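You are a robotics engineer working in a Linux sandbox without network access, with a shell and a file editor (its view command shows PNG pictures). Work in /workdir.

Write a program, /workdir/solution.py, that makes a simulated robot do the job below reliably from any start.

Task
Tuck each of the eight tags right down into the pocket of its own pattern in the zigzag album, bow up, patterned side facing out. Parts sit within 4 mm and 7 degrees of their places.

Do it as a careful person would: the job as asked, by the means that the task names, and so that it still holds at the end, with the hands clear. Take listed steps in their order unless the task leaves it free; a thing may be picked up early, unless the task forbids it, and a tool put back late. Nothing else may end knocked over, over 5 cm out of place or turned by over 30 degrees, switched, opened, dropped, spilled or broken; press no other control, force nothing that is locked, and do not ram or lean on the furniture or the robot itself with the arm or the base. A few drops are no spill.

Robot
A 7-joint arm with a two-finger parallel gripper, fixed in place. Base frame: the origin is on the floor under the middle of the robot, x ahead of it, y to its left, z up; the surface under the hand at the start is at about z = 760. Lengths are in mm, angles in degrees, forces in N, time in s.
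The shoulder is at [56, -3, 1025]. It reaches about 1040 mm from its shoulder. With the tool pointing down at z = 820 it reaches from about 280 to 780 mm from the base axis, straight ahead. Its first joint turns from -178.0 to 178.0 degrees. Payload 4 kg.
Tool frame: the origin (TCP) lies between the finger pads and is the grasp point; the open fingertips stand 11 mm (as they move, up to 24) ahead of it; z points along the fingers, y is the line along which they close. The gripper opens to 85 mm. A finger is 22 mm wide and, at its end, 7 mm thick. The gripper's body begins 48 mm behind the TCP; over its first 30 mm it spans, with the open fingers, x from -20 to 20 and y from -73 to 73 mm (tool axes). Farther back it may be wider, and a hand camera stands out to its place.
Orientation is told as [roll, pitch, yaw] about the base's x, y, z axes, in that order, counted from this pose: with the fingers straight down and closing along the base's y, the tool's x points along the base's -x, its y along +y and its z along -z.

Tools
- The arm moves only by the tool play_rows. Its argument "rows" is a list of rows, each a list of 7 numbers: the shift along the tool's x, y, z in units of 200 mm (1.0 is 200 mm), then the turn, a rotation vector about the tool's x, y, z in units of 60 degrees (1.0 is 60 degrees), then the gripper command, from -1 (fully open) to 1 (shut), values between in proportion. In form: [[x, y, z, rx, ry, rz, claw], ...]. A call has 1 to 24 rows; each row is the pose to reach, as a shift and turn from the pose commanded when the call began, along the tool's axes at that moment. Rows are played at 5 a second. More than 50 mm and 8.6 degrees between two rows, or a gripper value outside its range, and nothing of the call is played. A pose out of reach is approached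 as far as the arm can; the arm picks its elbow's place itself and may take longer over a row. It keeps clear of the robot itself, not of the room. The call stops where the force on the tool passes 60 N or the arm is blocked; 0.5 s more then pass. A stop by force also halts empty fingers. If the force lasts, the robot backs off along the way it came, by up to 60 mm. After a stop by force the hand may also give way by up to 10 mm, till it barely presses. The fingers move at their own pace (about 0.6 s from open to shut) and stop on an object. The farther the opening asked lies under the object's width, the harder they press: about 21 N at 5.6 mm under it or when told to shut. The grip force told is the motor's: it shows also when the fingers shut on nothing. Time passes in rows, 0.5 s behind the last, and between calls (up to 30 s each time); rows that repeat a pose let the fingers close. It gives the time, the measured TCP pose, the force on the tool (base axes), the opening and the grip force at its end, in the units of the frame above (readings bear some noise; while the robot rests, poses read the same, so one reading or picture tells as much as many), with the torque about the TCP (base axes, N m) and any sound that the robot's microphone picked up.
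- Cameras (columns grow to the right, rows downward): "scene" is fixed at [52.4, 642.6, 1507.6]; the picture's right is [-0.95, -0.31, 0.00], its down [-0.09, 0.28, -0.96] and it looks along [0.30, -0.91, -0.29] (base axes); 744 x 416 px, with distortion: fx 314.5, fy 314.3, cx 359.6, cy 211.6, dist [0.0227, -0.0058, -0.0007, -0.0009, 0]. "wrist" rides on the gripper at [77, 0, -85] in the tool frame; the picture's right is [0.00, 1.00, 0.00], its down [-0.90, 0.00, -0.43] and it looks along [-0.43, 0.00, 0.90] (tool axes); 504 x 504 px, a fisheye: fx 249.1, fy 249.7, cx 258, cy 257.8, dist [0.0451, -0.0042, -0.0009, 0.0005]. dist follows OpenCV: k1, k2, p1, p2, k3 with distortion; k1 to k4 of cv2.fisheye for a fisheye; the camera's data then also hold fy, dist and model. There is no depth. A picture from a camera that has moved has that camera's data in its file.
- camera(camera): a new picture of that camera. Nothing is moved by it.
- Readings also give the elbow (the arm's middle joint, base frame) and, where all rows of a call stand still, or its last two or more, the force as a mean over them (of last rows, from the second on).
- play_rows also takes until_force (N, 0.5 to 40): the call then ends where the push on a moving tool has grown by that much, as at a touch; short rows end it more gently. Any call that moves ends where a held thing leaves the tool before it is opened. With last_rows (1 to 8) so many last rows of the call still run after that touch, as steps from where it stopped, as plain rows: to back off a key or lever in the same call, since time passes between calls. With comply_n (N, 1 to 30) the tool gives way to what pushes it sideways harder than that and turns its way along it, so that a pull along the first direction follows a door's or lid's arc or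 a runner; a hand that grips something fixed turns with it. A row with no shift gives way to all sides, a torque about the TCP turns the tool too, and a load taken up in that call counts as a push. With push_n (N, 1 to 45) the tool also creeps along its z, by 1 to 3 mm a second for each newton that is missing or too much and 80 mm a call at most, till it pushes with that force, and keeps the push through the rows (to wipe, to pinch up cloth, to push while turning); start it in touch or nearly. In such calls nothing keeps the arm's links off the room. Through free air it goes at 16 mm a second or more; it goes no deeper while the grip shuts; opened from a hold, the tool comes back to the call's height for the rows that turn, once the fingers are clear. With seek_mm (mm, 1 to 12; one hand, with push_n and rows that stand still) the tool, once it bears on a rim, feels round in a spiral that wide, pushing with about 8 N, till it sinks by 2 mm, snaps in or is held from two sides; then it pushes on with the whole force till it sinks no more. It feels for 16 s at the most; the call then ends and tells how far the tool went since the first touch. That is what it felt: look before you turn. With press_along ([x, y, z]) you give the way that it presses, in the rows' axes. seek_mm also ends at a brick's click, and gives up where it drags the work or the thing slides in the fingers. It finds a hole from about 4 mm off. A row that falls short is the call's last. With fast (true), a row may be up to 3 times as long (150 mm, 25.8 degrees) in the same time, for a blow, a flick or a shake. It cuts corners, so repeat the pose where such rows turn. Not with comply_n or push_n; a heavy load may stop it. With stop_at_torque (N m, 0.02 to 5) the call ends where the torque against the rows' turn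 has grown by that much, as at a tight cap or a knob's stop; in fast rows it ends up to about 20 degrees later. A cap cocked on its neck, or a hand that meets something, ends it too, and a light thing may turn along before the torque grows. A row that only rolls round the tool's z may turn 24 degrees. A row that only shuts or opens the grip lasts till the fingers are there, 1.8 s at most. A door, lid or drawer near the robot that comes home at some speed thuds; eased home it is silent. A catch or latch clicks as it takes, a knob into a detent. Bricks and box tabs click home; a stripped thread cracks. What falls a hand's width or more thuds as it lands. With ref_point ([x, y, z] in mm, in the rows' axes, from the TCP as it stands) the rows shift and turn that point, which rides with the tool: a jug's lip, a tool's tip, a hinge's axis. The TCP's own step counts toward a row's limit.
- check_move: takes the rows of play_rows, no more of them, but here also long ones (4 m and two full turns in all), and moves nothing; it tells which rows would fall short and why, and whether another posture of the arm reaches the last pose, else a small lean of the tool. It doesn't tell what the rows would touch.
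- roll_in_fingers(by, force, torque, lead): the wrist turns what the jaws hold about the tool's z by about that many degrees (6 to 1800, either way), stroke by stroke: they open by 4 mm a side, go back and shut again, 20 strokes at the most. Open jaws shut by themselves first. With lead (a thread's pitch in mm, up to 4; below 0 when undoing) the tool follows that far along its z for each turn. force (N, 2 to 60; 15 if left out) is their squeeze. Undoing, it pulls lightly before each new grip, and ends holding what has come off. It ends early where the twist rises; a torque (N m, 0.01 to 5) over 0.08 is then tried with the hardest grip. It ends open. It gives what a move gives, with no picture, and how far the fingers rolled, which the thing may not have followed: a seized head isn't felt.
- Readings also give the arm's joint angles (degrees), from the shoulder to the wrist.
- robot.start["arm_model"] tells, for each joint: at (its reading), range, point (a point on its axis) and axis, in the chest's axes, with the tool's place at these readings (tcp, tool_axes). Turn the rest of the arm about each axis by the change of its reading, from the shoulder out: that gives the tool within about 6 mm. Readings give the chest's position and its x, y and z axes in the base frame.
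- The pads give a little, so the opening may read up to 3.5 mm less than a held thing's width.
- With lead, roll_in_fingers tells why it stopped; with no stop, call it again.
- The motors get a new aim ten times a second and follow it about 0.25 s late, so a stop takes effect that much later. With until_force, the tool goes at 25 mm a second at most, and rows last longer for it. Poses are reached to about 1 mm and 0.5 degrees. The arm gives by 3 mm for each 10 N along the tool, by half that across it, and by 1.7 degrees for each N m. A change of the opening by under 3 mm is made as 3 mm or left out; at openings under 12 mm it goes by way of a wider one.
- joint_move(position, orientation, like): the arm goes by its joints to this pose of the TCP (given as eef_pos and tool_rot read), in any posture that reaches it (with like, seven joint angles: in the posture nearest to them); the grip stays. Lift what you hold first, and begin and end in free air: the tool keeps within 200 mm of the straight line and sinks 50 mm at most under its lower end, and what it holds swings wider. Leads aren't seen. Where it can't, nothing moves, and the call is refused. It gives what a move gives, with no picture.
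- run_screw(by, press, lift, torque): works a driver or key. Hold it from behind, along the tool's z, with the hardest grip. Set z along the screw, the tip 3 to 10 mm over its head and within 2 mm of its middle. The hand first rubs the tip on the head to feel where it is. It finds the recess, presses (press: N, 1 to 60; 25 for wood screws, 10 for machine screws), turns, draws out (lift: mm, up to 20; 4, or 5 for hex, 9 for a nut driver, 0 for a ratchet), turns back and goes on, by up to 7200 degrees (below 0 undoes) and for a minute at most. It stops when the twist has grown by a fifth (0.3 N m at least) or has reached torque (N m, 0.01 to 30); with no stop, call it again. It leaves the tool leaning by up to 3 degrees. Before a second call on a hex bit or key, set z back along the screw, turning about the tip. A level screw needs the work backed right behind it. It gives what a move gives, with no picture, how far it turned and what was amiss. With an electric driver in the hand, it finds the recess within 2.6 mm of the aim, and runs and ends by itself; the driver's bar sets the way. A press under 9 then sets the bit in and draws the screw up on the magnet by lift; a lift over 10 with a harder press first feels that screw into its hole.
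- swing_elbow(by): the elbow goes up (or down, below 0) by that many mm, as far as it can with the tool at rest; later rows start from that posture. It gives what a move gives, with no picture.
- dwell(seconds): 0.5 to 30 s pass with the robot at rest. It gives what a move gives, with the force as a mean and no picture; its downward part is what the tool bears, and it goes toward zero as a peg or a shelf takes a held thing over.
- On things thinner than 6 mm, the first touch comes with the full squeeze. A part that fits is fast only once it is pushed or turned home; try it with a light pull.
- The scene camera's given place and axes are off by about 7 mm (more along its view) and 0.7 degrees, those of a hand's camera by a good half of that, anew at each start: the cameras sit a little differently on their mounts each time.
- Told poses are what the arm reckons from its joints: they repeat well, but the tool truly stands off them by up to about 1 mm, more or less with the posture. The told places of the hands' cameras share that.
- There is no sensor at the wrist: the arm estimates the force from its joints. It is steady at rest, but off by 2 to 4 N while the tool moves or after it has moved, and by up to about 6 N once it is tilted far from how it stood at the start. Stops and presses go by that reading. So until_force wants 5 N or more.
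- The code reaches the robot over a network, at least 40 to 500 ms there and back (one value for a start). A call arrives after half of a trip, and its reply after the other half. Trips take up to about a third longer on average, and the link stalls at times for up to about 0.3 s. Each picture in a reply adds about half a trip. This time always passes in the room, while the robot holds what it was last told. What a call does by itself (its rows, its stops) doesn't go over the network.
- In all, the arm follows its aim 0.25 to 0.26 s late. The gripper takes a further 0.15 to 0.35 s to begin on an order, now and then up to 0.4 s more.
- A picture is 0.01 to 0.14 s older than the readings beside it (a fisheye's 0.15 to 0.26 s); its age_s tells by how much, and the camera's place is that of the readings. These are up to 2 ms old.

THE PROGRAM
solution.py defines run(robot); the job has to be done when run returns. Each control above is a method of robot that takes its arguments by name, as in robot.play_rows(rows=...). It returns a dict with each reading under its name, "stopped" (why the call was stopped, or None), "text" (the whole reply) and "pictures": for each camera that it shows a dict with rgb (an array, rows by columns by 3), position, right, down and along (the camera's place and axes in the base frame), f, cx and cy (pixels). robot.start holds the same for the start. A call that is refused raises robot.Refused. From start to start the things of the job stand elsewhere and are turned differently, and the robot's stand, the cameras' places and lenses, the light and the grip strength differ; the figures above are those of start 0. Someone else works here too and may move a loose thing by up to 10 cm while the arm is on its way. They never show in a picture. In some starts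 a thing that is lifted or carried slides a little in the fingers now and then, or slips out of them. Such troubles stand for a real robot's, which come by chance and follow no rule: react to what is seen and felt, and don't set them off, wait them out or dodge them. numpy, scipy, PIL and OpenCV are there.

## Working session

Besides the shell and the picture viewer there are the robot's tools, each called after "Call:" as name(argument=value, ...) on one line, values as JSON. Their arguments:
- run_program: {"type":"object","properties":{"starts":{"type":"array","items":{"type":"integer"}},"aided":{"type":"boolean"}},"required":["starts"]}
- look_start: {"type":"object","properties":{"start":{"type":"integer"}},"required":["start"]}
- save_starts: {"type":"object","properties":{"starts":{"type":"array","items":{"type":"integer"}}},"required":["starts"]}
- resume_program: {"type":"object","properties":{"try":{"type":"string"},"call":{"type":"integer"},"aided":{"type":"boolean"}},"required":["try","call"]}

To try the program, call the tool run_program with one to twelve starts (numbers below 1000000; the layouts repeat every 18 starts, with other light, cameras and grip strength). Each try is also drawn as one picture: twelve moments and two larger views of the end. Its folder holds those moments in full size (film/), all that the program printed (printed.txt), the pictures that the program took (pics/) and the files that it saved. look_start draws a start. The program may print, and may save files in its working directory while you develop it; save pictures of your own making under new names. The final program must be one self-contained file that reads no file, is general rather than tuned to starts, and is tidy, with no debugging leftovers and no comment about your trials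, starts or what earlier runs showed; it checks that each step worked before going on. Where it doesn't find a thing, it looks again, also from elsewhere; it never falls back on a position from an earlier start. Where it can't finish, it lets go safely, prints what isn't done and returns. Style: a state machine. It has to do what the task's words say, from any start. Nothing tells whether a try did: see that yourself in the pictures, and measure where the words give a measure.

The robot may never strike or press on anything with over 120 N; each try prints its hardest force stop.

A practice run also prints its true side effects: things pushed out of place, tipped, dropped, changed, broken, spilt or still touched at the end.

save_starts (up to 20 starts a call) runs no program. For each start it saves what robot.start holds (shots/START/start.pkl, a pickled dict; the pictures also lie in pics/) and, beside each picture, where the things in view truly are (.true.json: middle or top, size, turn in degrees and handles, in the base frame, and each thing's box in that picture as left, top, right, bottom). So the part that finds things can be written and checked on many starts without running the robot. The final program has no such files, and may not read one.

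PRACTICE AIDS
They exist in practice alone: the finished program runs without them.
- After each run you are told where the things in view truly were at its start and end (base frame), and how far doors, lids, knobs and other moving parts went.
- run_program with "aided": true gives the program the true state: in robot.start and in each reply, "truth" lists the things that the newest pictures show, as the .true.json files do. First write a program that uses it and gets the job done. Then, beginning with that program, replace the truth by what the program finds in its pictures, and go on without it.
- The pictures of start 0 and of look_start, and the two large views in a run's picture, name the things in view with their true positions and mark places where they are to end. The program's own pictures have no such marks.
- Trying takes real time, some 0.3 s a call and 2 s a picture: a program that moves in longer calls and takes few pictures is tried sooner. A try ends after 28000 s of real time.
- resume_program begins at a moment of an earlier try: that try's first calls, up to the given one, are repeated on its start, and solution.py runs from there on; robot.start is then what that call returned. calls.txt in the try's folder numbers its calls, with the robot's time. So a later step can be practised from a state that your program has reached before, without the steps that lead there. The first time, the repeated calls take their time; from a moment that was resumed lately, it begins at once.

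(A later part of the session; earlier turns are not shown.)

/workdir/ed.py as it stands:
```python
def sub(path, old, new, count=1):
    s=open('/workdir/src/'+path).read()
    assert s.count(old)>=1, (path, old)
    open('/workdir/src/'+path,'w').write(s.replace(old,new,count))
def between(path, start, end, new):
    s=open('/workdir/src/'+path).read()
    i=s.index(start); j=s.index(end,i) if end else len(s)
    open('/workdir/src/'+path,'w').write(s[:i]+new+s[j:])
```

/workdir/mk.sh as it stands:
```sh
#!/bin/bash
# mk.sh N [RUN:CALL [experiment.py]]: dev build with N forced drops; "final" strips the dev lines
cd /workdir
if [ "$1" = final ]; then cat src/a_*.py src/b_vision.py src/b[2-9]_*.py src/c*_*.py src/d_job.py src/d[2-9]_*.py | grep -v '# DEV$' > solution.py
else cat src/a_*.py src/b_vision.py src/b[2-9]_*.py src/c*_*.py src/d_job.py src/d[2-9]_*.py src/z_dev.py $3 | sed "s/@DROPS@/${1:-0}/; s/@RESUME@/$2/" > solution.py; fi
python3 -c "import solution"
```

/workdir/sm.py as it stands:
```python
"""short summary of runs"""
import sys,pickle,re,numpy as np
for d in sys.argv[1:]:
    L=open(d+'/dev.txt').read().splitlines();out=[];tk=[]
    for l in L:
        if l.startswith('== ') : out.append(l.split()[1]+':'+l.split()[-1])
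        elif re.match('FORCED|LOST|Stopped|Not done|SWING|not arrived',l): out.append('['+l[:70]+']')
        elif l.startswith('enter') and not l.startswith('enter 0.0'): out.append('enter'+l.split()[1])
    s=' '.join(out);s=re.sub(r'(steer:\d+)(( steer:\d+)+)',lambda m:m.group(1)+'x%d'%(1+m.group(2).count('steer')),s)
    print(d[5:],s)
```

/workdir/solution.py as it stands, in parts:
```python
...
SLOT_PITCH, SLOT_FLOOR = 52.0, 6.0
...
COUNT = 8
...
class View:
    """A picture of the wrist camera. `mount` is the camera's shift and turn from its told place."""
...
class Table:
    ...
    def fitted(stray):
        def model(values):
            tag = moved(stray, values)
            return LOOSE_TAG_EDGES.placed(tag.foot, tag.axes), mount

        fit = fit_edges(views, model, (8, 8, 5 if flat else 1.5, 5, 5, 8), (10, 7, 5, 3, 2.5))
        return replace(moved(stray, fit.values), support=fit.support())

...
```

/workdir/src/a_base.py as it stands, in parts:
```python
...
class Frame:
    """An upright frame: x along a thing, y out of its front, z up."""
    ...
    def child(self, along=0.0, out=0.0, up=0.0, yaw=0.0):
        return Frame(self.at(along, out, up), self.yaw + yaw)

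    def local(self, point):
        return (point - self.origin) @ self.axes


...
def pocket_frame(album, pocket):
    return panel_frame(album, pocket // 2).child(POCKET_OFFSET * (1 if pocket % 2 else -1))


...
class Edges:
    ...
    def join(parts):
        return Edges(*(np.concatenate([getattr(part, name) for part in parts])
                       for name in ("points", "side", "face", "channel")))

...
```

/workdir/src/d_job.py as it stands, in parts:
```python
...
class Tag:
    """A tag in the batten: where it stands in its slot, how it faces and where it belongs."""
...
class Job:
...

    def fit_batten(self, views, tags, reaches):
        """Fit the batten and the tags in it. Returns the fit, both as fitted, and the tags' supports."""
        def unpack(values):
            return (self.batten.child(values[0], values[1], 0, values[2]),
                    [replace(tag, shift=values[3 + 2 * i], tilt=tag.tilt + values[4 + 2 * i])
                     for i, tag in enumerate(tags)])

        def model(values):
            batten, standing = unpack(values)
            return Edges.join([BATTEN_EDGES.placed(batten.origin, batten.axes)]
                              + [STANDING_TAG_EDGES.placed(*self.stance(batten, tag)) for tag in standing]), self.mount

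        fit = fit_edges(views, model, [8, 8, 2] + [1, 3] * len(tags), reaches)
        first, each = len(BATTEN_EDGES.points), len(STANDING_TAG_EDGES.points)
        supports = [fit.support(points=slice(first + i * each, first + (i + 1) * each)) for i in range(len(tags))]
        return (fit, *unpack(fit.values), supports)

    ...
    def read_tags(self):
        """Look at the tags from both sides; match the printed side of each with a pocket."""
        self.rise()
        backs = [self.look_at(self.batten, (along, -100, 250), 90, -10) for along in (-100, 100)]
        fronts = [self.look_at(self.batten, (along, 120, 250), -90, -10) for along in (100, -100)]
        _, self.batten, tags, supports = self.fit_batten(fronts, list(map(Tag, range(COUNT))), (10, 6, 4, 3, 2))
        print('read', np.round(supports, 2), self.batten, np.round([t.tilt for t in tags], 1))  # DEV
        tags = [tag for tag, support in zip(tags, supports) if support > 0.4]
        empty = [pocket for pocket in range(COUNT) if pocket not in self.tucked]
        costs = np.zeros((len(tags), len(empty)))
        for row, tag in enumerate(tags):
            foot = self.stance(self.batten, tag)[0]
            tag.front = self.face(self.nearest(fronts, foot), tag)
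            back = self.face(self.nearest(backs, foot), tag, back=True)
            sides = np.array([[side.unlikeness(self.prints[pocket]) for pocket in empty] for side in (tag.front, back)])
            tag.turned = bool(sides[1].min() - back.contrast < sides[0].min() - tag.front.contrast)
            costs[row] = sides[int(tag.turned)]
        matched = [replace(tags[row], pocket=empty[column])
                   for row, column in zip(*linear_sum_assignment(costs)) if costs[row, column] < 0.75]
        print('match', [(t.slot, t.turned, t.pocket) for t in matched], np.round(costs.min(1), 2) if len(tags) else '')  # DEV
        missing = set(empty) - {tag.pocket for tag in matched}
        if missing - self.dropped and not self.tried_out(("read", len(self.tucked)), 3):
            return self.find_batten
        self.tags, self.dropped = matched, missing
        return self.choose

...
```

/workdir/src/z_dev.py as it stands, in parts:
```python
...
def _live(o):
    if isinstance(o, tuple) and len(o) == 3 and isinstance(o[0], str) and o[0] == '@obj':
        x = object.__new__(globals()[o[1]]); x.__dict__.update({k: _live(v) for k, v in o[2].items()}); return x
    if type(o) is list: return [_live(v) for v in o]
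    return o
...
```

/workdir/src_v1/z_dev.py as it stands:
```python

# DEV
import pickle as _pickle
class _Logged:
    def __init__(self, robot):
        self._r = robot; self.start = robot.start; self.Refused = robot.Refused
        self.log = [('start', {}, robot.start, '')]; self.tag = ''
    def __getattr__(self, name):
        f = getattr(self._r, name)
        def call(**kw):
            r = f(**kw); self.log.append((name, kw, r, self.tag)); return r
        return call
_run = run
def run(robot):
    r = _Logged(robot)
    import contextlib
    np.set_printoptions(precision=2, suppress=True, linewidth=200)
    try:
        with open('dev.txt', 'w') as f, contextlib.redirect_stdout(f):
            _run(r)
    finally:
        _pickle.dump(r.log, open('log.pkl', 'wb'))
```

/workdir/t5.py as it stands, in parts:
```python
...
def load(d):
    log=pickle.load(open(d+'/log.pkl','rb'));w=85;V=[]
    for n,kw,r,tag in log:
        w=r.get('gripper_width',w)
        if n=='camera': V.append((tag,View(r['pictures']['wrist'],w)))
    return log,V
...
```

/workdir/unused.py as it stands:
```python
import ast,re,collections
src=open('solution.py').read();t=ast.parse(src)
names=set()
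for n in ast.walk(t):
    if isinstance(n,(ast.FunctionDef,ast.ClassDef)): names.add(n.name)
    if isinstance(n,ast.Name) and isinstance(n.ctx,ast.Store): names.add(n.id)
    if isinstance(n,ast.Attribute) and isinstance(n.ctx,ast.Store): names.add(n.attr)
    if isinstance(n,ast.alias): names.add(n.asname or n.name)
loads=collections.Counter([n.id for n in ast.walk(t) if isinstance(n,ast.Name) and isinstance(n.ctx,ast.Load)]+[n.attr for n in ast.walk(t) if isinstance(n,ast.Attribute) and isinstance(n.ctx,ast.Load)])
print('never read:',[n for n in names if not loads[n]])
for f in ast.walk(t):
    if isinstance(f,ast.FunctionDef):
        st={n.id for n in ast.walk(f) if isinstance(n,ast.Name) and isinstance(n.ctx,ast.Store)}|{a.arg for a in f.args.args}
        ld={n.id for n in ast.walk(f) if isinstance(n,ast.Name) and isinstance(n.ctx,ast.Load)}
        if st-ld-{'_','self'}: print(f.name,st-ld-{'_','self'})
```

Call:
run_program(starts=[206,207,208,209,210,211])

```text
start 206: the program ran to its end; ended at 300 s after 197 calls; force stops 0; side effects: none; picture: runs/027_start206/film.png
truly, at the start (base frame, mm): teal pocket tag middle [585.0, -27.0, 822.0], turned -142.0 degrees; pink pocket tag middle [500.0, -88.0, 822.0], turned -142.0 degrees; yellow pocket tag middle [663.0, 42.0, 822.0], turned -142.0 degrees; black pocket tag middle [419.0, -152.0, 822.0], turned 38.0 degrees; purple pocket tag middle [626.0, 5.0, 822.0], turned -142.0 degrees; green pocket tag middle [378.0, -185.0, 822.0], turned -142.0 degrees; red pocket tag middle [463.0, -124.0, 822.0], turned -142.0 degrees; blue pocket tag middle [544.0, -60.0, 822.0], turned 38.0 degrees
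truly, at the end (base frame, mm): teal pocket tag middle [810.0, -53.0, 844.0], turned -153.0 degrees; pink pocket tag middle [763.0, -77.0, 844.0], turned -153.0 degrees; yellow pocket tag middle [722.0, -117.0, 844.0], turned -118.0 degrees; black pocket tag middle [697.0, -165.0, 844.0], turned -118.0 degrees; purple pocket tag middle [658.0, -203.0, 844.0], turned -153.0 degrees; green pocket tag middle [612.0, -227.0, 844.0], turned -154.0 degrees; red pocket tag middle [572.0, -265.0, 844.0], turned -118.0 degrees; blue pocket tag middle [546.0, -315.0, 844.0], turned -118.0 degrees; pocket album middle [672.0, -177.0, 812.0], turned -135.0 degrees; metal table lamp cord middle [985.0, -73.0, 769.0]; slotted batten middle [522.0, -73.0, 773.0], turned -142.0 degrees; metal table lamp middle [767.0, -435.0, 1081.0], turned -135.0 degrees; metal table lamp plug middle [1158.0, 168.0, 880.0], turned -45.0 degrees
truly, parts that move: lamp shade turns from 0 (shut) to 360 (open) degrees: 0 at the start, 0 to 0 on the way, 0 at the end; lamp button slides from 0 (shut) to 4 (open) mm: -0 at the start, -0 to -0 on the way, -0 at the end; album cover turns from 0 (shut) to 194 (open) degrees: 139.3 at the start, 139.3 to 139.3 on the way, 139.3 at the end; pink page turns from 0 (shut) to 186 (open) degrees: 10.6 at the start, 10.6 to 10.6 on the way, 10.6 at the end

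start 207: the program ran to its end; ended at 285 s after 192 calls; force stops 0; side effects: none; picture: runs/027_start207/film.png
truly, at the start (base frame, mm): teal pocket tag middle [508.0, 6.0, 822.0], turned -128.0 degrees; pink pocket tag middle [440.0, -73.0, 822.0], turned -128.0 degrees; yellow pocket tag middle [568.0, 92.0, 822.0], turned -128.0 degrees; black pocket tag middle [376.0, -155.0, 822.0], turned 52.0 degrees; purple pocket tag middle [540.0, 47.0, 822.0], turned -128.0 degrees; green pocket tag middle [345.0, -196.0, 822.0], turned -128.0 degrees; red pocket tag middle [412.0, -117.0, 822.0], turned -128.0 degrees; blue pocket tag middle [476.0, -35.0, 822.0], turned 52.0 degrees
truly, at the end (base frame, mm): teal pocket tag middle [704.0, -16.0, 844.0], turned -153.0 degrees; pink pocket tag middle [656.0, -42.0, 844.0], turned -153.0 degrees; yellow pocket tag middle [615.0, -81.0, 844.0], turned -117.0 degrees; black pocket tag middle [591.0, -130.0, 844.0], turned -117.0 degrees; purple pocket tag middle [555.0, -167.0, 844.0], turned -153.0 degrees; green pocket tag middle [507.0, -191.0, 844.0], turned -153.0 degrees; red pocket tag middle [466.0, -229.0, 844.0], turned -117.0 degrees; blue pocket tag middle [442.0, -279.0, 844.0], turned -117.0 degrees; pocket album middle [566.0, -141.0, 812.0], turned -135.0 degrees; slotted batten middle [458.0, -54.0, 773.0], turned -128.0 degrees; metal table lamp cord middle [879.0, -38.0, 769.0]; metal table lamp middle [661.0, -400.0, 1081.0], turned -135.0 degrees; metal table lamp plug middle [1052.0, 204.0, 880.0], turned -45.0 degrees
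truly, parts that move: lamp button slides from 0 (shut) to 4 (open) mm: -0 at the start, -0 to -0 on the way, -0 at the end; album cover turns from 0 (shut) to 194 (open) degrees: 139.3 at the start, 139.3 to 139.3 on the way, 139.3 at the end; pink page turns from 0 (shut) to 186 (open) degrees: 10.6 at the start, 10.6 to 10.6 on the way, 10.6 at the end; teal page turns from 0 (shut) to 182 (open) degrees: 6.8 at the start, 6.8 to 6.8 on the way, 6.8 at the end

start 208: the program ran to its end; ended at 328 s after 198 calls; force stops 0; side effects: none; picture: runs/027_start208/film.png
truly, at the start (base frame, mm): teal pocket tag middle [606.0, -60.0, 822.0], turned -140.0 degrees; pink pocket tag middle [523.0, -123.0, 822.0], turned -140.0 degrees; yellow pocket tag middle [683.0, 10.0, 822.0], turned -140.0 degrees; black pocket tag middle [443.0, -189.0, 822.0], turned 40.0 degrees; purple pocket tag middle [646.0, -27.0, 822.0], turned -140.0 degrees; green pocket tag middle [403.0, -222.0, 822.0], turned -140.0 degrees; red pocket tag middle [486.0, -160.0, 822.0], turned -140.0 degrees; blue pocket tag middle [566.0, -94.0, 822.0], turned 40.0 degrees; slotted batten middle [545.0, -108.0, 773.0], turned -140.0 degrees; pocket album middle [633.0, -208.0, 812.0], turned -135.0 degrees; metal table lamp middle [732.0, -470.0, 1081.0], turned -135.0 degrees
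truly, at the end (base frame, mm): teal pocket tag middle [774.0, -85.0, 844.0], turned -153.0 degrees; pink pocket tag middle [725.0, -109.0, 844.0], turned -153.0 degrees; yellow pocket tag middle [686.0, -149.0, 844.0], turned -117.0 degrees; black pocket tag middle [660.0, -197.0, 844.0], turned -117.0 degrees; purple pocket tag middle [624.0, -235.0, 844.0], turned -153.0 degrees; green pocket tag middle [573.0, -259.0, 844.0], turned -153.0 degrees; red pocket tag middle [534.0, -299.0, 844.0], turned -118.0 degrees; blue pocket tag middle [509.0, -346.0, 844.0], turned -118.0 degrees; pocket album middle [635.0, -209.0, 812.0], turned -135.0 degrees; slotted batten middle [544.0, -108.0, 773.0], turned -140.0 degrees; metal table lamp cord middle [950.0, -109.0, 769.0]; metal table lamp middle [732.0, -470.0, 1081.0], turned -135.0 degrees
truly, parts that move: lamp shade turns from 0 (shut) to 360 (open) degrees: 0 at the start, 0 to 0 on the way, 0 at the end; lamp button slides from 0 (shut) to 4 (open) mm: -0 at the start, -0 to -0 on the way, -0 at the end; album cover turns from 0 (shut) to 194 (open) degrees: 139.3 at the start, 139.3 to 139.3 on the way, 139.3 at the end; pink page turns from 0 (shut) to 186 (open) degrees: 10.6 at the start, 10.6 to 10.6 on the way, 10.6 at the end

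start 209: the program ran to its end; ended at 295 s after 191 calls; force stops 0; side effects: none; picture: runs/027_start209/film.png
truly, at the start (base frame, mm): teal pocket tag middle [567.0, 49.0, 822.0], turned -126.0 degrees; pink pocket tag middle [501.0, -31.0, 822.0], turned -126.0 degrees; yellow pocket tag middle [625.0, 136.0, 822.0], turned -126.0 degrees; black pocket tag middle [440.0, -115.0, 822.0], turned 54.0 degrees; purple pocket tag middle [598.0, 91.0, 822.0], turned -126.0 degrees; green pocket tag middle [409.0, -157.0, 822.0], turned -126.0 degrees; red pocket tag middle [475.0, -76.0, 822.0], turned -126.0 degrees; blue pocket tag middle [536.0, 7.0, 822.0], turned 54.0 degrees; slotted batten middle [519.0, -12.0, 773.0], turned -126.0 degrees; pocket album middle [633.0, -138.0, 812.0], turned -135.0 degrees; metal table lamp middle [732.0, -400.0, 1081.0], turned -135.0 degrees; album cover middle [496.0, -497.0, 822.0], turned to 139.3 degrees (shut 0.0, open 194.0); lamp shade middle [732.0, -400.0, 1289.0], turned to 0.0 degrees (shut 0.0, open 360.0)
truly, at the end (base frame, mm): teal pocket tag middle [775.0, -19.0, 844.0], turned -153.0 degrees; pink pocket tag middle [726.0, -42.0, 844.0], turned -153.0 degrees; yellow pocket tag middle [687.0, -82.0, 844.0], turned -117.0 degrees; black pocket tag middle [662.0, -129.0, 844.0], turned -117.0 degrees; purple pocket tag middle [625.0, -167.0, 844.0], turned -153.0 degrees; green pocket tag middle [575.0, -192.0, 844.0], turned -153.0 degrees; red pocket tag middle [536.0, -232.0, 844.0], turned -118.0 degrees; blue pocket tag middle [511.0, -280.0, 844.0], turned -117.0 degrees; pocket album middle [637.0, -142.0, 812.0], turned -135.0 degrees; slotted batten middle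 [519.0, -12.0, 773.0], turned -126.0 degrees; metal table lamp cord middle [950.0, -38.0, 769.0]; metal table lamp middle [732.0, -400.0, 1081.0], turned -135.0 degrees; metal table lamp plug middle [1123.0, 204.0, 880.0], turned -45.0 degrees
truly, parts that move: album cover turns from 0 (shut) to 194 (open) degrees: 139.3 at the start, 139.3 to 139.3 on the way, 139.3 at the end; lamp shade turns from 0 (shut) to 360 (open) degrees: 0 at the start, 0 to 0 on the way, 0 at the end; lamp button slides from 0 (shut) to 4 (open) mm: -0 at the start, -0 to -0 on the way, -0 at the end; pink page turns from 0 (shut) to 186 (open) degrees: 10.6 at the start, 10.6 to 10.6 on the way, 10.6 at the end

start 210: the program ran to its end; ended at 353 s after 211 calls; force stops 0; side effects: none; picture: runs/027_start210/film.png
truly, at the start (base frame, mm): teal pocket tag middle [556.0, 43.0, 822.0], turned -128.0 degrees; pink pocket tag middle [488.0, -36.0, 822.0], turned -128.0 degrees; yellow pocket tag middle [616.0, 127.0, 822.0], turned -128.0 degrees; black pocket tag middle [423.0, -118.0, 822.0], turned 52.0 degrees; purple pocket tag middle [588.0, 83.0, 822.0], turned -128.0 degrees; green pocket tag middle [391.0, -158.0, 822.0], turned -128.0 degrees; red pocket tag middle [459.0, -80.0, 822.0], turned -128.0 degrees; blue pocket tag middle [524.0, 2.0, 822.0], turned 52.0 degrees; metal table lamp middle [732.0, -400.0, 1081.0], turned -135.0 degrees; pocket album middle [633.0, -138.0, 812.0], turned -135.0 degrees; slotted batten middle [506.0, -17.0, 773.0], turned -128.0 degrees; album cover middle [496.0, -497.0, 822.0], turned to 139.3 degrees (shut 0.0, open 194.0); lamp shade middle [732.0, -400.0, 1289.0], turned to 0.0 degrees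 (shut 0.0, open 360.0); lamp button middle [686.0, -412.0, 789.0], slid to -0.0 (shut 0.0, open 4.0)
truly, at the end (base frame, mm): teal pocket tag middle [772.0, -15.0, 844.0], turned -153.0 degrees; pink pocket tag middle [725.0, -39.0, 844.0], turned -153.0 degrees; yellow pocket tag middle [685.0, -80.0, 844.0], turned -117.0 degrees; black pocket tag middle [661.0, -128.0, 844.0], turned -117.0 degrees; purple pocket tag middle [624.0, -166.0, 844.0], turned -153.0 degrees; green pocket tag middle [574.0, -192.0, 844.0], turned -153.0 degrees; red pocket tag middle [535.0, -231.0, 844.0], turned -117.0 degrees; blue pocket tag middle [511.0, -278.0, 844.0], turned -117.0 degrees; pocket album middle [635.0, -140.0, 812.0], turned -135.0 degrees; slotted batten middle [506.0, -17.0, 773.0], turned -128.0 degrees; metal table lamp cord middle [950.0, -38.0, 769.0]; metal table lamp middle [732.0, -400.0, 1081.0], turned -135.0 degrees
truly, parts that move: album cover turns from 0 (shut) to 194 (open) degrees: 139.3 at the start, 139.3 to 139.3 on the way, 139.3 at the end; lamp shade turns from 0 (shut) to 360 (open) degrees: 0 at the start, 0 to 0 on the way, 0 at the end; lamp button slides from 0 (shut) to 4 (open) mm: -0 at the start, -0 to -0 on the way, -0 at the end; pink page turns from 0 (shut) to 186 (open) degrees: 10.6 at the start, 10.6 to 10.6 on the way, 10.6 at the end

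start 211: the program ran to its end; ended at 300 s after 194 calls; force stops 0; side effects: none; picture: runs/027_start211/film.png
truly, at the start (base frame, mm): teal pocket tag middle [547.0, -4.0, 822.0], turned -133.0 degrees; pink pocket tag middle [472.0, -77.0, 822.0], turned -133.0 degrees; yellow pocket tag middle [614.0, 75.0, 822.0], turned -133.0 degrees; black pocket tag middle [401.0, -153.0, 822.0], turned 47.0 degrees; purple pocket tag middle [582.0, 34.0, 822.0], turned -133.0 degrees; green pocket tag middle [365.0, -191.0, 822.0], turned -133.0 degrees; red pocket tag middle [440.0, -118.0, 822.0], turned -133.0 degrees; blue pocket tag middle [511.0, -42.0, 822.0], turned 47.0 degrees; album cover middle [496.0, -568.0, 822.0], turned to 139.3 degrees (shut 0.0, open 194.0); slotted batten middle [491.0, -60.0, 773.0], turned -133.0 degrees; pocket album middle [633.0, -208.0, 812.0], turned -135.0 degrees; metal table lamp middle [732.0, -470.0, 1081.0], turned -135.0 degrees
truly, at the end (base frame, mm): teal pocket tag middle [772.0, -87.0, 844.0], turned -153.0 degrees; pink pocket tag middle [726.0, -111.0, 844.0], turned -153.0 degrees; yellow pocket tag middle [684.0, -152.0, 844.0], turned -117.0 degrees; black pocket tag middle [660.0, -200.0, 844.0], turned -117.0 degrees; purple pocket tag middle [624.0, -237.0, 844.0], turned -153.0 degrees; green pocket tag middle [575.0, -261.0, 844.0], turned -153.0 degrees; red pocket tag middle [534.0, -302.0, 844.0], turned -117.0 degrees; blue pocket tag middle [510.0, -350.0, 844.0], turned -117.0 degrees; pocket album middle [634.0, -211.0, 812.0], turned -135.0 degrees; slotted batten middle [491.0, -59.0, 773.0], turned -133.0 degrees; metal table lamp cord middle [950.0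, -109.0, 769.0]; metal table lamp middle [732.0, -470.0, 1081.0], turned -135.0 degrees
truly, parts that move: album cover turns from 0 (shut) to 194 (open) degrees: 139.3 at the start, 139.3 to 139.3 on the way, 139.3 at the end; lamp shade turns from 0 (shut) to 360 (open) degrees: 0 at the start, 0 to 0 on the way, 0 at the end; lamp button slides from 0 (shut) to 4 (open) mm: -0 at the start, -0 to -0 on the way, -0 at the end; pink page turns from 0 (shut) to 186 (open) degrees: 10.6 at the start, 10.6 to 10.6 on the way, 10.6 at the end; gold dotted page turns from 0 (shut) to 178 (open) degrees: 3.2 at the start, 3.2 to 3.2 on the way, 3.2 at the end; teal page turns from 0 (shut) to 182 (open) degrees: 6.8 at the start, 6.8 to 6.8 on the way, 6.8 at the end
```

```bash
cd /workdir && cat > t28.py <<'E'
import numpy as np, final_v1 as S
# teal pink yellow black purple green red blue, album (x y) as reported at the end of the unaided tries
D={200:"844 -18 798 -41 757 -80 733 -129 695 -166 647 -192 606 -231 582 -278 707 -141",
201:"738 -53 691 -78 651 -117 628 -164 589 -203 541 -226 500 -268 476 -315 600 -177",
202:"844 -85 795 -110 756 -151 731 -199 693 -236 645 -260 604 -301 579 -349 705 -210",
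203:"704 -18 657 -43 617 -81 592 -131 555 -167 506 -192 466 -231 440 -279 566 -141",
204:"738 -122 690 -146 651 -186 626 -235 588 -272 541 -296 499 -335 474 -383 599 -246",
205:"809 20 762 -5 722 -45 696 -92 659 -131 611 -154 571 -194 547 -242 671 -104",
206:"810 -53 763 -77 722 -117 697 -165 658 -203 612 -227 572 -265 546 -315 672 -177",
207:"704 -16 656 -42 615 -81 591 -130 555 -167 507 -191 466 -229 442 -279 566 -141",
208:"774 -85 725 -109 686 -149 660 -197 624 -235 573 -259 534 -299 509 -346 635 -209",
209:"775 -19 726 -42 687 -82 662 -129 625 -167 575 -192 536 -232 511 -280 637 -142",
210:"772 -15 725 -39 685 -80 661 -128 624 -166 574 -192 535 -231 511 -278 635 -140",
211:"772 -87 726 -111 684 -152 660 -200 624 -237 575 -261 534 -302 510 -350 634 -211"}
for k,v in D.items():
    P=np.array(v.split(),float).reshape(-1,2);alb=S.Frame(np.array([*P[8],760.]),45.).child(out=-3.5)
    L=np.array([S.pocket_frame(alb,7-i).local(np.array([*P[i],844.]))[:2]-(0,2.5) for i in range(8)])
    print(k,'worst mm %.1f'%np.linalg.norm(L,axis=1).max(),'along',L[:,0].round(1))
E
python3 t28.py; for s in 200 201 203 210; do echo $s $(awk '{printf "%s", substr($4,1,1)}' runs/02[67]_start$s/calls.txt); done; ls runs/026_start201/pics | head -4; ls runs/026_start201/pics | wc -l
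```

```text
200 worst mm 2.4 along [-2.1  0.4  0.5 -0.1  0.5 -0.  -0.   1.2]
201 worst mm 2.5 along [-0.8 -0.   0.   1.7  1.   1.8 -0.4  0.8]
202 worst mm 1.6 along [ 0.6 -0.4 -0.8 -1.   0.1  0.4 -0.9 -1. ]
203 worst mm 2.6 along [-1.2 -0.5  0.  -1.9  1.  -0.   0.4 -0.1]
204 worst mm 2.4 along [ 0.1  0.4  0.5 -0.5  1.   2.2  1.3  1.2]
205 worst mm 1.6 along [-0.8 -0.  -0.8 -0.5 -0.4  0.4  0.4  0.8]
206 worst mm 2.3 along [-0.8  0.4 -0.4 -0.5 -1.7  0.4  2.2 -0.1]
207 worst mm 2.3 along [-0.3 -0.9 -0.9 -1.4  1.   1.3  2.2  0.8]
208 worst mm 1.7 along [ 0.1 -0.4  0.  -0.5  1.  -1.4 -0.   0.8]
209 worst mm 2.0 along [-1.2 -1.3 -0.4  0.4  0.5 -1.4 -0.  -0.1]
210 worst mm 1.9 along [-1.2  0.  -0.4 -0.1  1.  -1.4 -0.4  0.8]
211 worst mm 2.3 along [-0.8  1.3 -1.3 -1.   1.9  1.3 -0.4 -0.1]
200 pjpcpcpcpcpcpcpcpcpcppcpcpcpcppcpcpppcpcpppppppcppcpcpppcpcpppppppcppcpcpppcpcpppppppcppcpcpppcpcpppppppcppcpcpppcpcpppppppcppcpcpppcpcpppppppcppcpcpppcpcpppppppcppcpcpppcpcpppppppcppcpcpcpcp
201 pjpcpcpcpcpcpcpcpcpcppcpcpcpcppcpcpcpcpcpcpcppcpcpcpcpcpcpcppcpcpppcpcpppppppcppcpcpppcpcpppppppcppcpcpppcpcpppppppcppcpcpppcpcpppppppcppcpcpppcpcpppppppcppcpcpppcpcppcppcppcpppppcppcpcpppcpcpppppppcppcpcpppcpcpppppppcppcppcpcpcp
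203 pjpcpcpcpcpcpcpcpcpcppcpcpcpcppcpcpppcpcppcpppppcppcpcpppcpcpppppppcppcpcpppcpcpppppppcppcpcppppppcpcpcpcpcppcpcpppcpcpppppppcppcpcpppcpcpppppppcppcpcpppcpcpppppppcppcpcpppcpcpppppppcppcpcpppcpcppcpppppcppcppcpcpcp
210 pjpcpcpcpcpcpcpcpcpcppcpcpcpcppcpcppppppcpcpcpcpcppcpcpppcpcpppppppcppcpcpppcpcpppppppcppcpcpppcpcpppppppcppcpcpppcpcpppppppcppcpcpppcpcpppppppcppcpcpppcpcpppppppcppcpcpppcpcpppppppcppcpcpppcpcpppppppcppcpcpcpcp
000_scene.json
000_scene.png
000_wrist.json
000_wrist.png
152
```

```bash
cd /workdir && ls runs/026_start203/pics | grep png | sed -n '1,6p' ; cat > t29.py <<'E'
import sys,glob,numpy as np,cv2
from PIL import Image
rows=[]
for spec in sys.argv[1:]:
    d,idx=spec.split(':');P=sorted(p for p in glob.glob('runs/'+d+'/pics/*wrist.png'));ims=[]
    for i in map(int,idx.split(',')):
        im=(np.clip(np.asarray(Image.open(P[i]).convert('RGB'))/255*1.3,0,1)**.8*255).astype(np.uint8).copy()
        cv2.putText(im,d[4:]+' #%d'%i,(5,20),0,.7,(255,255,0),2);ims.append(im[:400])
    rows.append(np.hstack(ims))
Image.fromarray(np.vstack(rows)).save('v/a.png')
E
python3 - <<'E'
for d in ('026_start203','027_start210'):
    s=''.join(l.split()[3][0] for l in open('/workdir/runs/'+d+'/calls.txt'))
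    i=s.index('cpppppp'+'cpcpcpcpc'); print(d,i,'camera index',s[:i+1].count('c'), len(__import__('glob').glob('/workdir/runs/'+d+'/pics/*wrist.png')), s.count('c'))
E
./mk.sh 0 && echo built
```

```text
000_scene.png
000_wrist.png
005_wrist.png
007_wrist.png
010_wrist.png
012_wrist.png
026_start203 91 camera index 31 67 66
027_start210 33 camera index 15 65 64
built
```

Call:
run_program(starts=[201], aided=true)

```text
start 201: the program ran to its end; ended at 354 s after 223 calls; force stops 0; side effects: none; picture: runs/028_start201/film.png
truly, at the start (base frame, mm): teal pocket tag middle [570.0, -67.0, 822.0], turned -138.0 degrees; pink pocket tag middle [489.0, -133.0, 822.0], turned -138.0 degrees; yellow pocket tag middle [644.0, 5.0, 822.0], turned -138.0 degrees; black pocket tag middle [411.0, -202.0, 822.0], turned 42.0 degrees; purple pocket tag middle [609.0, -33.0, 822.0], turned -138.0 degrees; green pocket tag middle [372.0, -236.0, 822.0], turned -138.0 degrees; red pocket tag middle [453.0, -171.0, 822.0], turned -138.0 degrees; blue pocket tag middle [531.0, -102.0, 822.0], turned 42.0 degrees
truly, at the end (base frame, mm): teal pocket tag middle [739.0, -52.0, 844.0], turned -153.0 degrees; pink pocket tag middle [691.0, -77.0, 844.0], turned -153.0 degrees; yellow pocket tag middle [651.0, -117.0, 844.0], turned -117.0 degrees; black pocket tag middle [626.0, -163.0, 844.0], turned -117.0 degrees; purple pocket tag middle [589.0, -201.0, 844.0], turned -153.0 degrees; green pocket tag middle [541.0, -226.0, 844.0], turned -154.0 degrees; red pocket tag middle [500.0, -265.0, 844.0], turned -118.0 degrees; blue pocket tag middle [476.0, -314.0, 844.0], turned -118.0 degrees; pocket album middle [600.0, -176.0, 812.0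], turned -135.0 degrees; slotted batten middle [510.0, -117.0, 773.0], turned -139.0 degrees; metal table lamp cord middle [914.0, -73.0, 769.0]; metal table lamp middle [696.0, -435.0, 1081.0], turned -135.0 degrees
truly, parts that move: lamp shade turns from 0 (shut) to 360 (open) degrees: 0 at the start, 0 to 0 on the way, 0 at the end; lamp button slides from 0 (shut) to 4 (open) mm: -0 at the start, -0 to -0 on the way, -0 at the end; album cover turns from 0 (shut) to 194 (open) degrees: 139.3 at the start, 139.3 to 139.3 on the way, 139.3 at the end; pink page turns from 0 (shut) to 186 (open) degrees: 10.6 at the start, 10.6 to 10.6 on the way, 10.6 at the end; teal page turns from 0 (shut) to 182 (open) degrees: 6.8 at the start, 6.8 to 6.8 on the way, 6.8 at the end
```

```bash
cd /workdir && cp final_v1.py solution.py; python3 sm.py runs/028_start201; head -24 runs/028_start201/dev.txt | cut -c1-200
```

```text
028_start201 read_tags:20 find_batten:29 read_tags:36 find_batten:44 read_tags:51 inspect:212 finish:222
survey [0. 0. 0. 1. 0. 0. 0.] Frame(origin=array([ 603., -174.,  760.]), yaw=44.0)
calibrate [1. 1. 1. 1. 1. 1.] Frame(origin=array([ 601.25, -176.38,  760.13]), yaw=44.97226353501329) [-0.46 -3.15  6.09 -0.28 -0.26 -0.17]
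== read_tags after call 20
read [0.86 0.72 0.77 0.76 0.77 0.73 0.91 0.03] Frame(origin=array([548.58, -82.3 , 760.13]), yaw=41.492232974915964) [-2.6  2.7 -2.2  2.4  2.5  3.1 -1.9  3.4]
match [(0, True, 4), (1, False, 1), (2, False, 6), (3, True, 0), (4, False, 7), (5, False, 3), (6, False, 5)] [0.21 0.08 0.08 0.29 0.13 0.43 0.2 ]
== find_batten after call 29
== read_tags after call 36
read [0.83 0.71 0.67 0.77 0.77 0.77 0.86 0.03] Frame(origin=array([548.54, -82.13, 760.13]), yaw=41.43146895898457) [-2.7  2.4 -2.2  2.3  2.4  2.4 -2.1  2.9]
match [(0, True, 4), (1, False, 1), (2, False, 6), (3, True, 0), (4, False, 7), (5, False, 3), (6, False, 5)] [0.21 0.09 0.08 0.3  0.14 0.38 0.22]
== find_batten after call 44
== read_tags after call 51
read [0.72 0.83 0.76 0.71 0.76 0.85 0.8  0.97] Frame(origin=array([ 509.97, -116.2 ,  760.13]), yaw=41.343620962478795) [-3.  -2.5  3.  -2.2  2.6  3.2  3.7 -1.9]
match [(0, False, 2), (1, True, 4), (2, False, 1), (3, False, 6), (4, True, 0), (5, False, 7), (6, False, 3), (7, False, 5)] [0.14 0.23 0.1  0.07 0.31 0.13 0.37 0.3 ]
choose 5 7 Hold(heading=0.0, lean=-2.5, slide=0.0)
confirm [0.93 0.69 0.72] [0.55] [-0.6 -2.2  0.3 -0.7  0.9 -0.7  0.5  0.   0.3]
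face 0.171 [1.27 1.57 1.37 1.36 1.11 1.71 1.48 0.14]
confirm [0.72 0.57 0.61] [0.5 0.5] [ 0.1  1.  -0.4 -0.1 -0.1 -0.3 -0.9 -0.1  0.5]
slide -1.8179289834387902
album from lift 1.0 50 [-0.47 -0.82 -0.01]
slide -1.8179289834387902
align 1.0 32 [-0.7  -0.07 -0.06] [13.8, 63.2, 74.5, 37.5, -61.7, 98.5, -129.8] [0.3, 2.2, -0.4]
enter 0.0 35.7 [-0.7, -0.4, -0.3] 
seat -0.0 [0.5, 0.1, 0.5] stopped in row 6
tucked 7 [0.1 2.2 0.4] 1.0 7 [0.16 1.13]
```

```bash
cd /workdir && python3 t29.py 026_start203:31,32,35 027_start210:15,16,19 && python3 - <<'E'
from ed import *
sub('d_job.py','''    def fit_batten(self, views, tags, reaches):
        """Fit the batten and the tags in it. Returns the fit, both as fitted, and the tags' supports."""
        def unpack(values):
            return (self.batten.child(values[0], values[1], 0, values[2]),''','''    def fit_batten(self, views, tags, reaches, shift=0.0):
        """Fit the batten and the tags in it. Returns the fit, both as fitted, and the tags' supports."""
        def unpack(values):
            return (self.batten.child(shift + values[0], values[1], 0, values[2]),''')
sub('d_job.py','''        _, self.batten, tags, supports = self.fit_batten(fronts, list(map(Tag, range(COUNT))), (10, 6, 4, 3, 2))
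''','''        fits = [self.fit_batten(fronts, [Tag(slot) for slot in range(COUNT)], (10, 6, 4, 3, 2), k * SLOT_PITCH)
                for k in (0, -1, 1, -2, 2)]  # the row of tags matches itself when shifted by slots
        print('shifts', [f[0].met.sum() for f in fits])  # DEV
        _, self.batten, tags, supports = max(fits, key=lambda fitted: fitted[0].met.sum())
''')
print('ok')
E
./mk.sh 0 && cp solution.py devsol.py && cp final_v1.py solution.py && cat > t30.py <<'E'
# replay every read_tags of the logged runs with shifted guesses
import pickle,glob,sys,time,numpy as np
import devsol as S
for d in sorted(sum((glob.glob('runs/%s_*'%r) for r in sys.argv[1:]),[])):
    log=pickle.load(open(d+'/log.pkl','rb'));st=pickle.load(open(d+'/states.pkl','rb'));out=[]
    for calls,name,plain in st:
        if name!='read_tags': continue
        job=S._live(plain);cams=[e for e in log[calls+1:calls+14] if e[0]=='camera' and e[3]=='read_tags'][:4]
        fronts=[S.View(e[2]['pictures']['wrist'],26.) for e in cams[2:]]
        T=[t for e in cams for t in e[2]['truth'] if t['name']=='slotted batten'][-1]
        t0=time.time()
        fits=[job.fit_batten(fronts,[S.Tag(s) for s in range(8)],(10,6,4,3,2),k*52.) for k in (0,-1,1,-2,2)]
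        m=np.array([f[0].met.sum() for f in fits]);b=fits[m.argmax()][1]
        out.append('%d>%d err %.0f'%(np.sort(m)[-1],np.sort(m)[-2],np.linalg.norm(b.origin[:2]-np.array(T['centre'][:2]))))
    print(d[5:],out,'%.1fs'%(time.time()-t0))
E
python3 t30.py 028 024 022 019
```

```text
ok
019_start0 ['455>398 err 1', '412>359 err 1'] 2.6s
019_start1 ['404>358 err 3', '317>294 err 2'] 2.4s
019_start2 ['418>375 err 2', '257>225 err 1'] 2.5s
019_start3 ['450>396 err 0', '393>338 err 1'] 2.8s
019_start5 ['436>377 err 1', '338>314 err 1'] 2.7s
019_start6 ['431>386 err 1', '162>132 err 0'] 2.6s
022_start10 ['421>368 err 1', '386>327 err 1'] 2.6s
022_start11 ['486>419 err 2', '239>204 err 2'] 2.4s
022_start4 ['455>409 err 2', '359>334 err 2'] 2.5s
022_start7 ['431>372 err 1', '324>302 err 1'] 2.6s
022_start8 ['443>383 err 1', '335>304 err 1'] 2.7s
022_start9 ['429>381 err 1', '336>293 err 1', '340>319 err 1', '190>159 err 1'] 2.1s
024_start12 ['449>393 err 0', '68>66 err 29', '253>230 err 0'] 2.7s
024_start13 ['479>421 err 1', '338>328 err 1'] 2.6s
028_start201 ['395>353 err 0', '398>354 err 1', '399>358 err 1'] 2.5s
```

View /workdir/v/a.png

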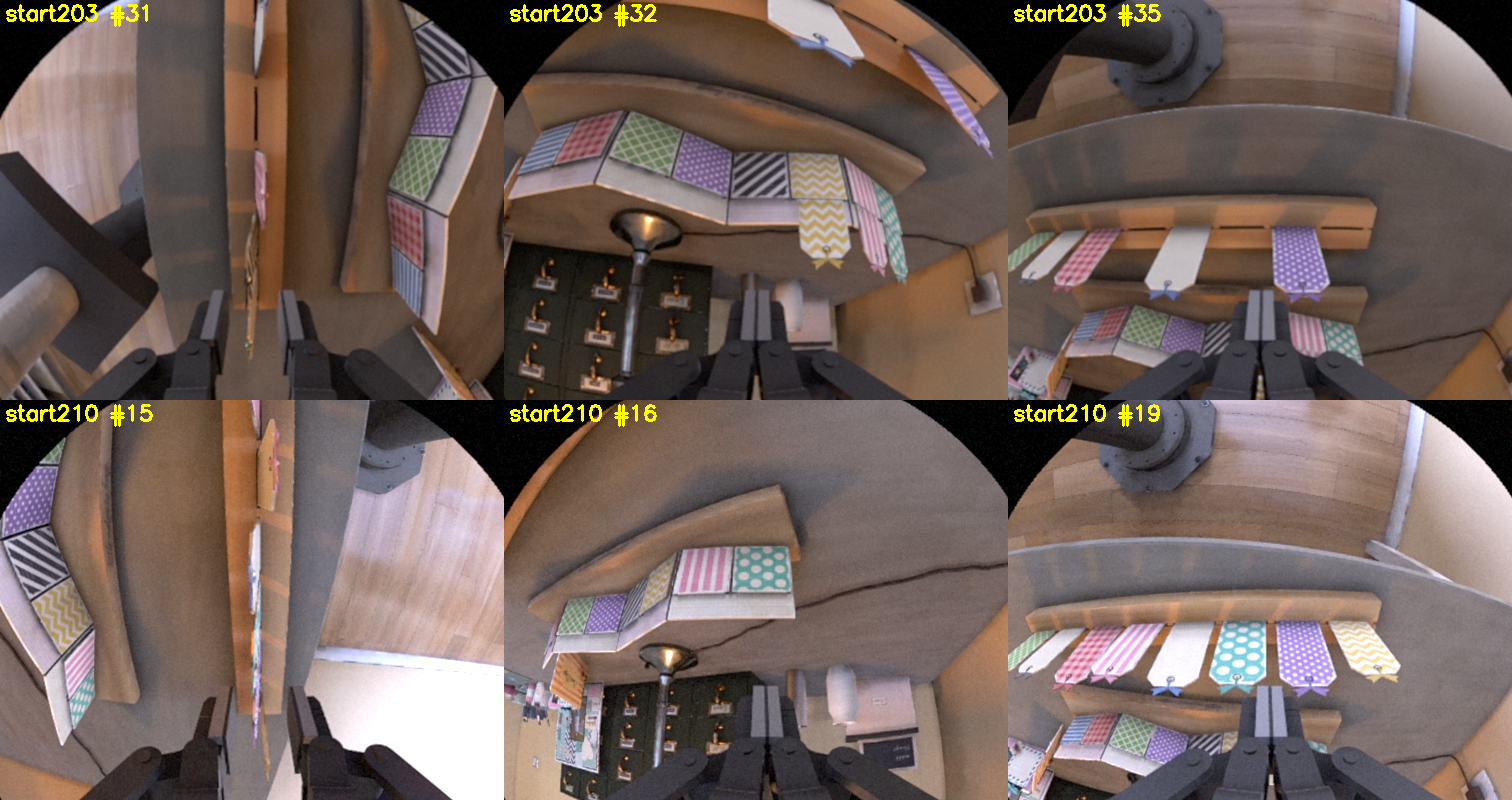

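```bash
cd /workdir && ./mk.sh final && python3 unused.py && awk 'length>120' solution.py | wc -l && grep -c "DEV\|truth" solution.py; cp solution.py final_v2.py; diff final_v1.py final_v2.py | head -30
```

```text
never read: ['_', '__init__']
0
0
944c944
<     def fit_batten(self, views, tags, reaches):
---
>     def fit_batten(self, views, tags, reaches, shift=0.0):
947c947
<             return (self.batten.child(values[0], values[1], 0, values[2]),
---
>             return (self.batten.child(shift + values[0], values[1], 0, values[2]),
970c970,972
<         _, self.batten, tags, supports = self.fit_batten(fronts, list(map(Tag, range(COUNT))), (10, 6, 4, 3, 2))
---
>         fits = [self.fit_batten(fronts, [Tag(slot) for slot in range(COUNT)], (10, 6, 4, 3, 2), k * SLOT_PITCH)
>                 for k in (0, -1, 1, -2, 2)]  # the row of tags matches itself when shifted by slots
>         _, self.batten, tags, supports = max(fits, key=lambda fitted: fitted[0].met.sum())
```

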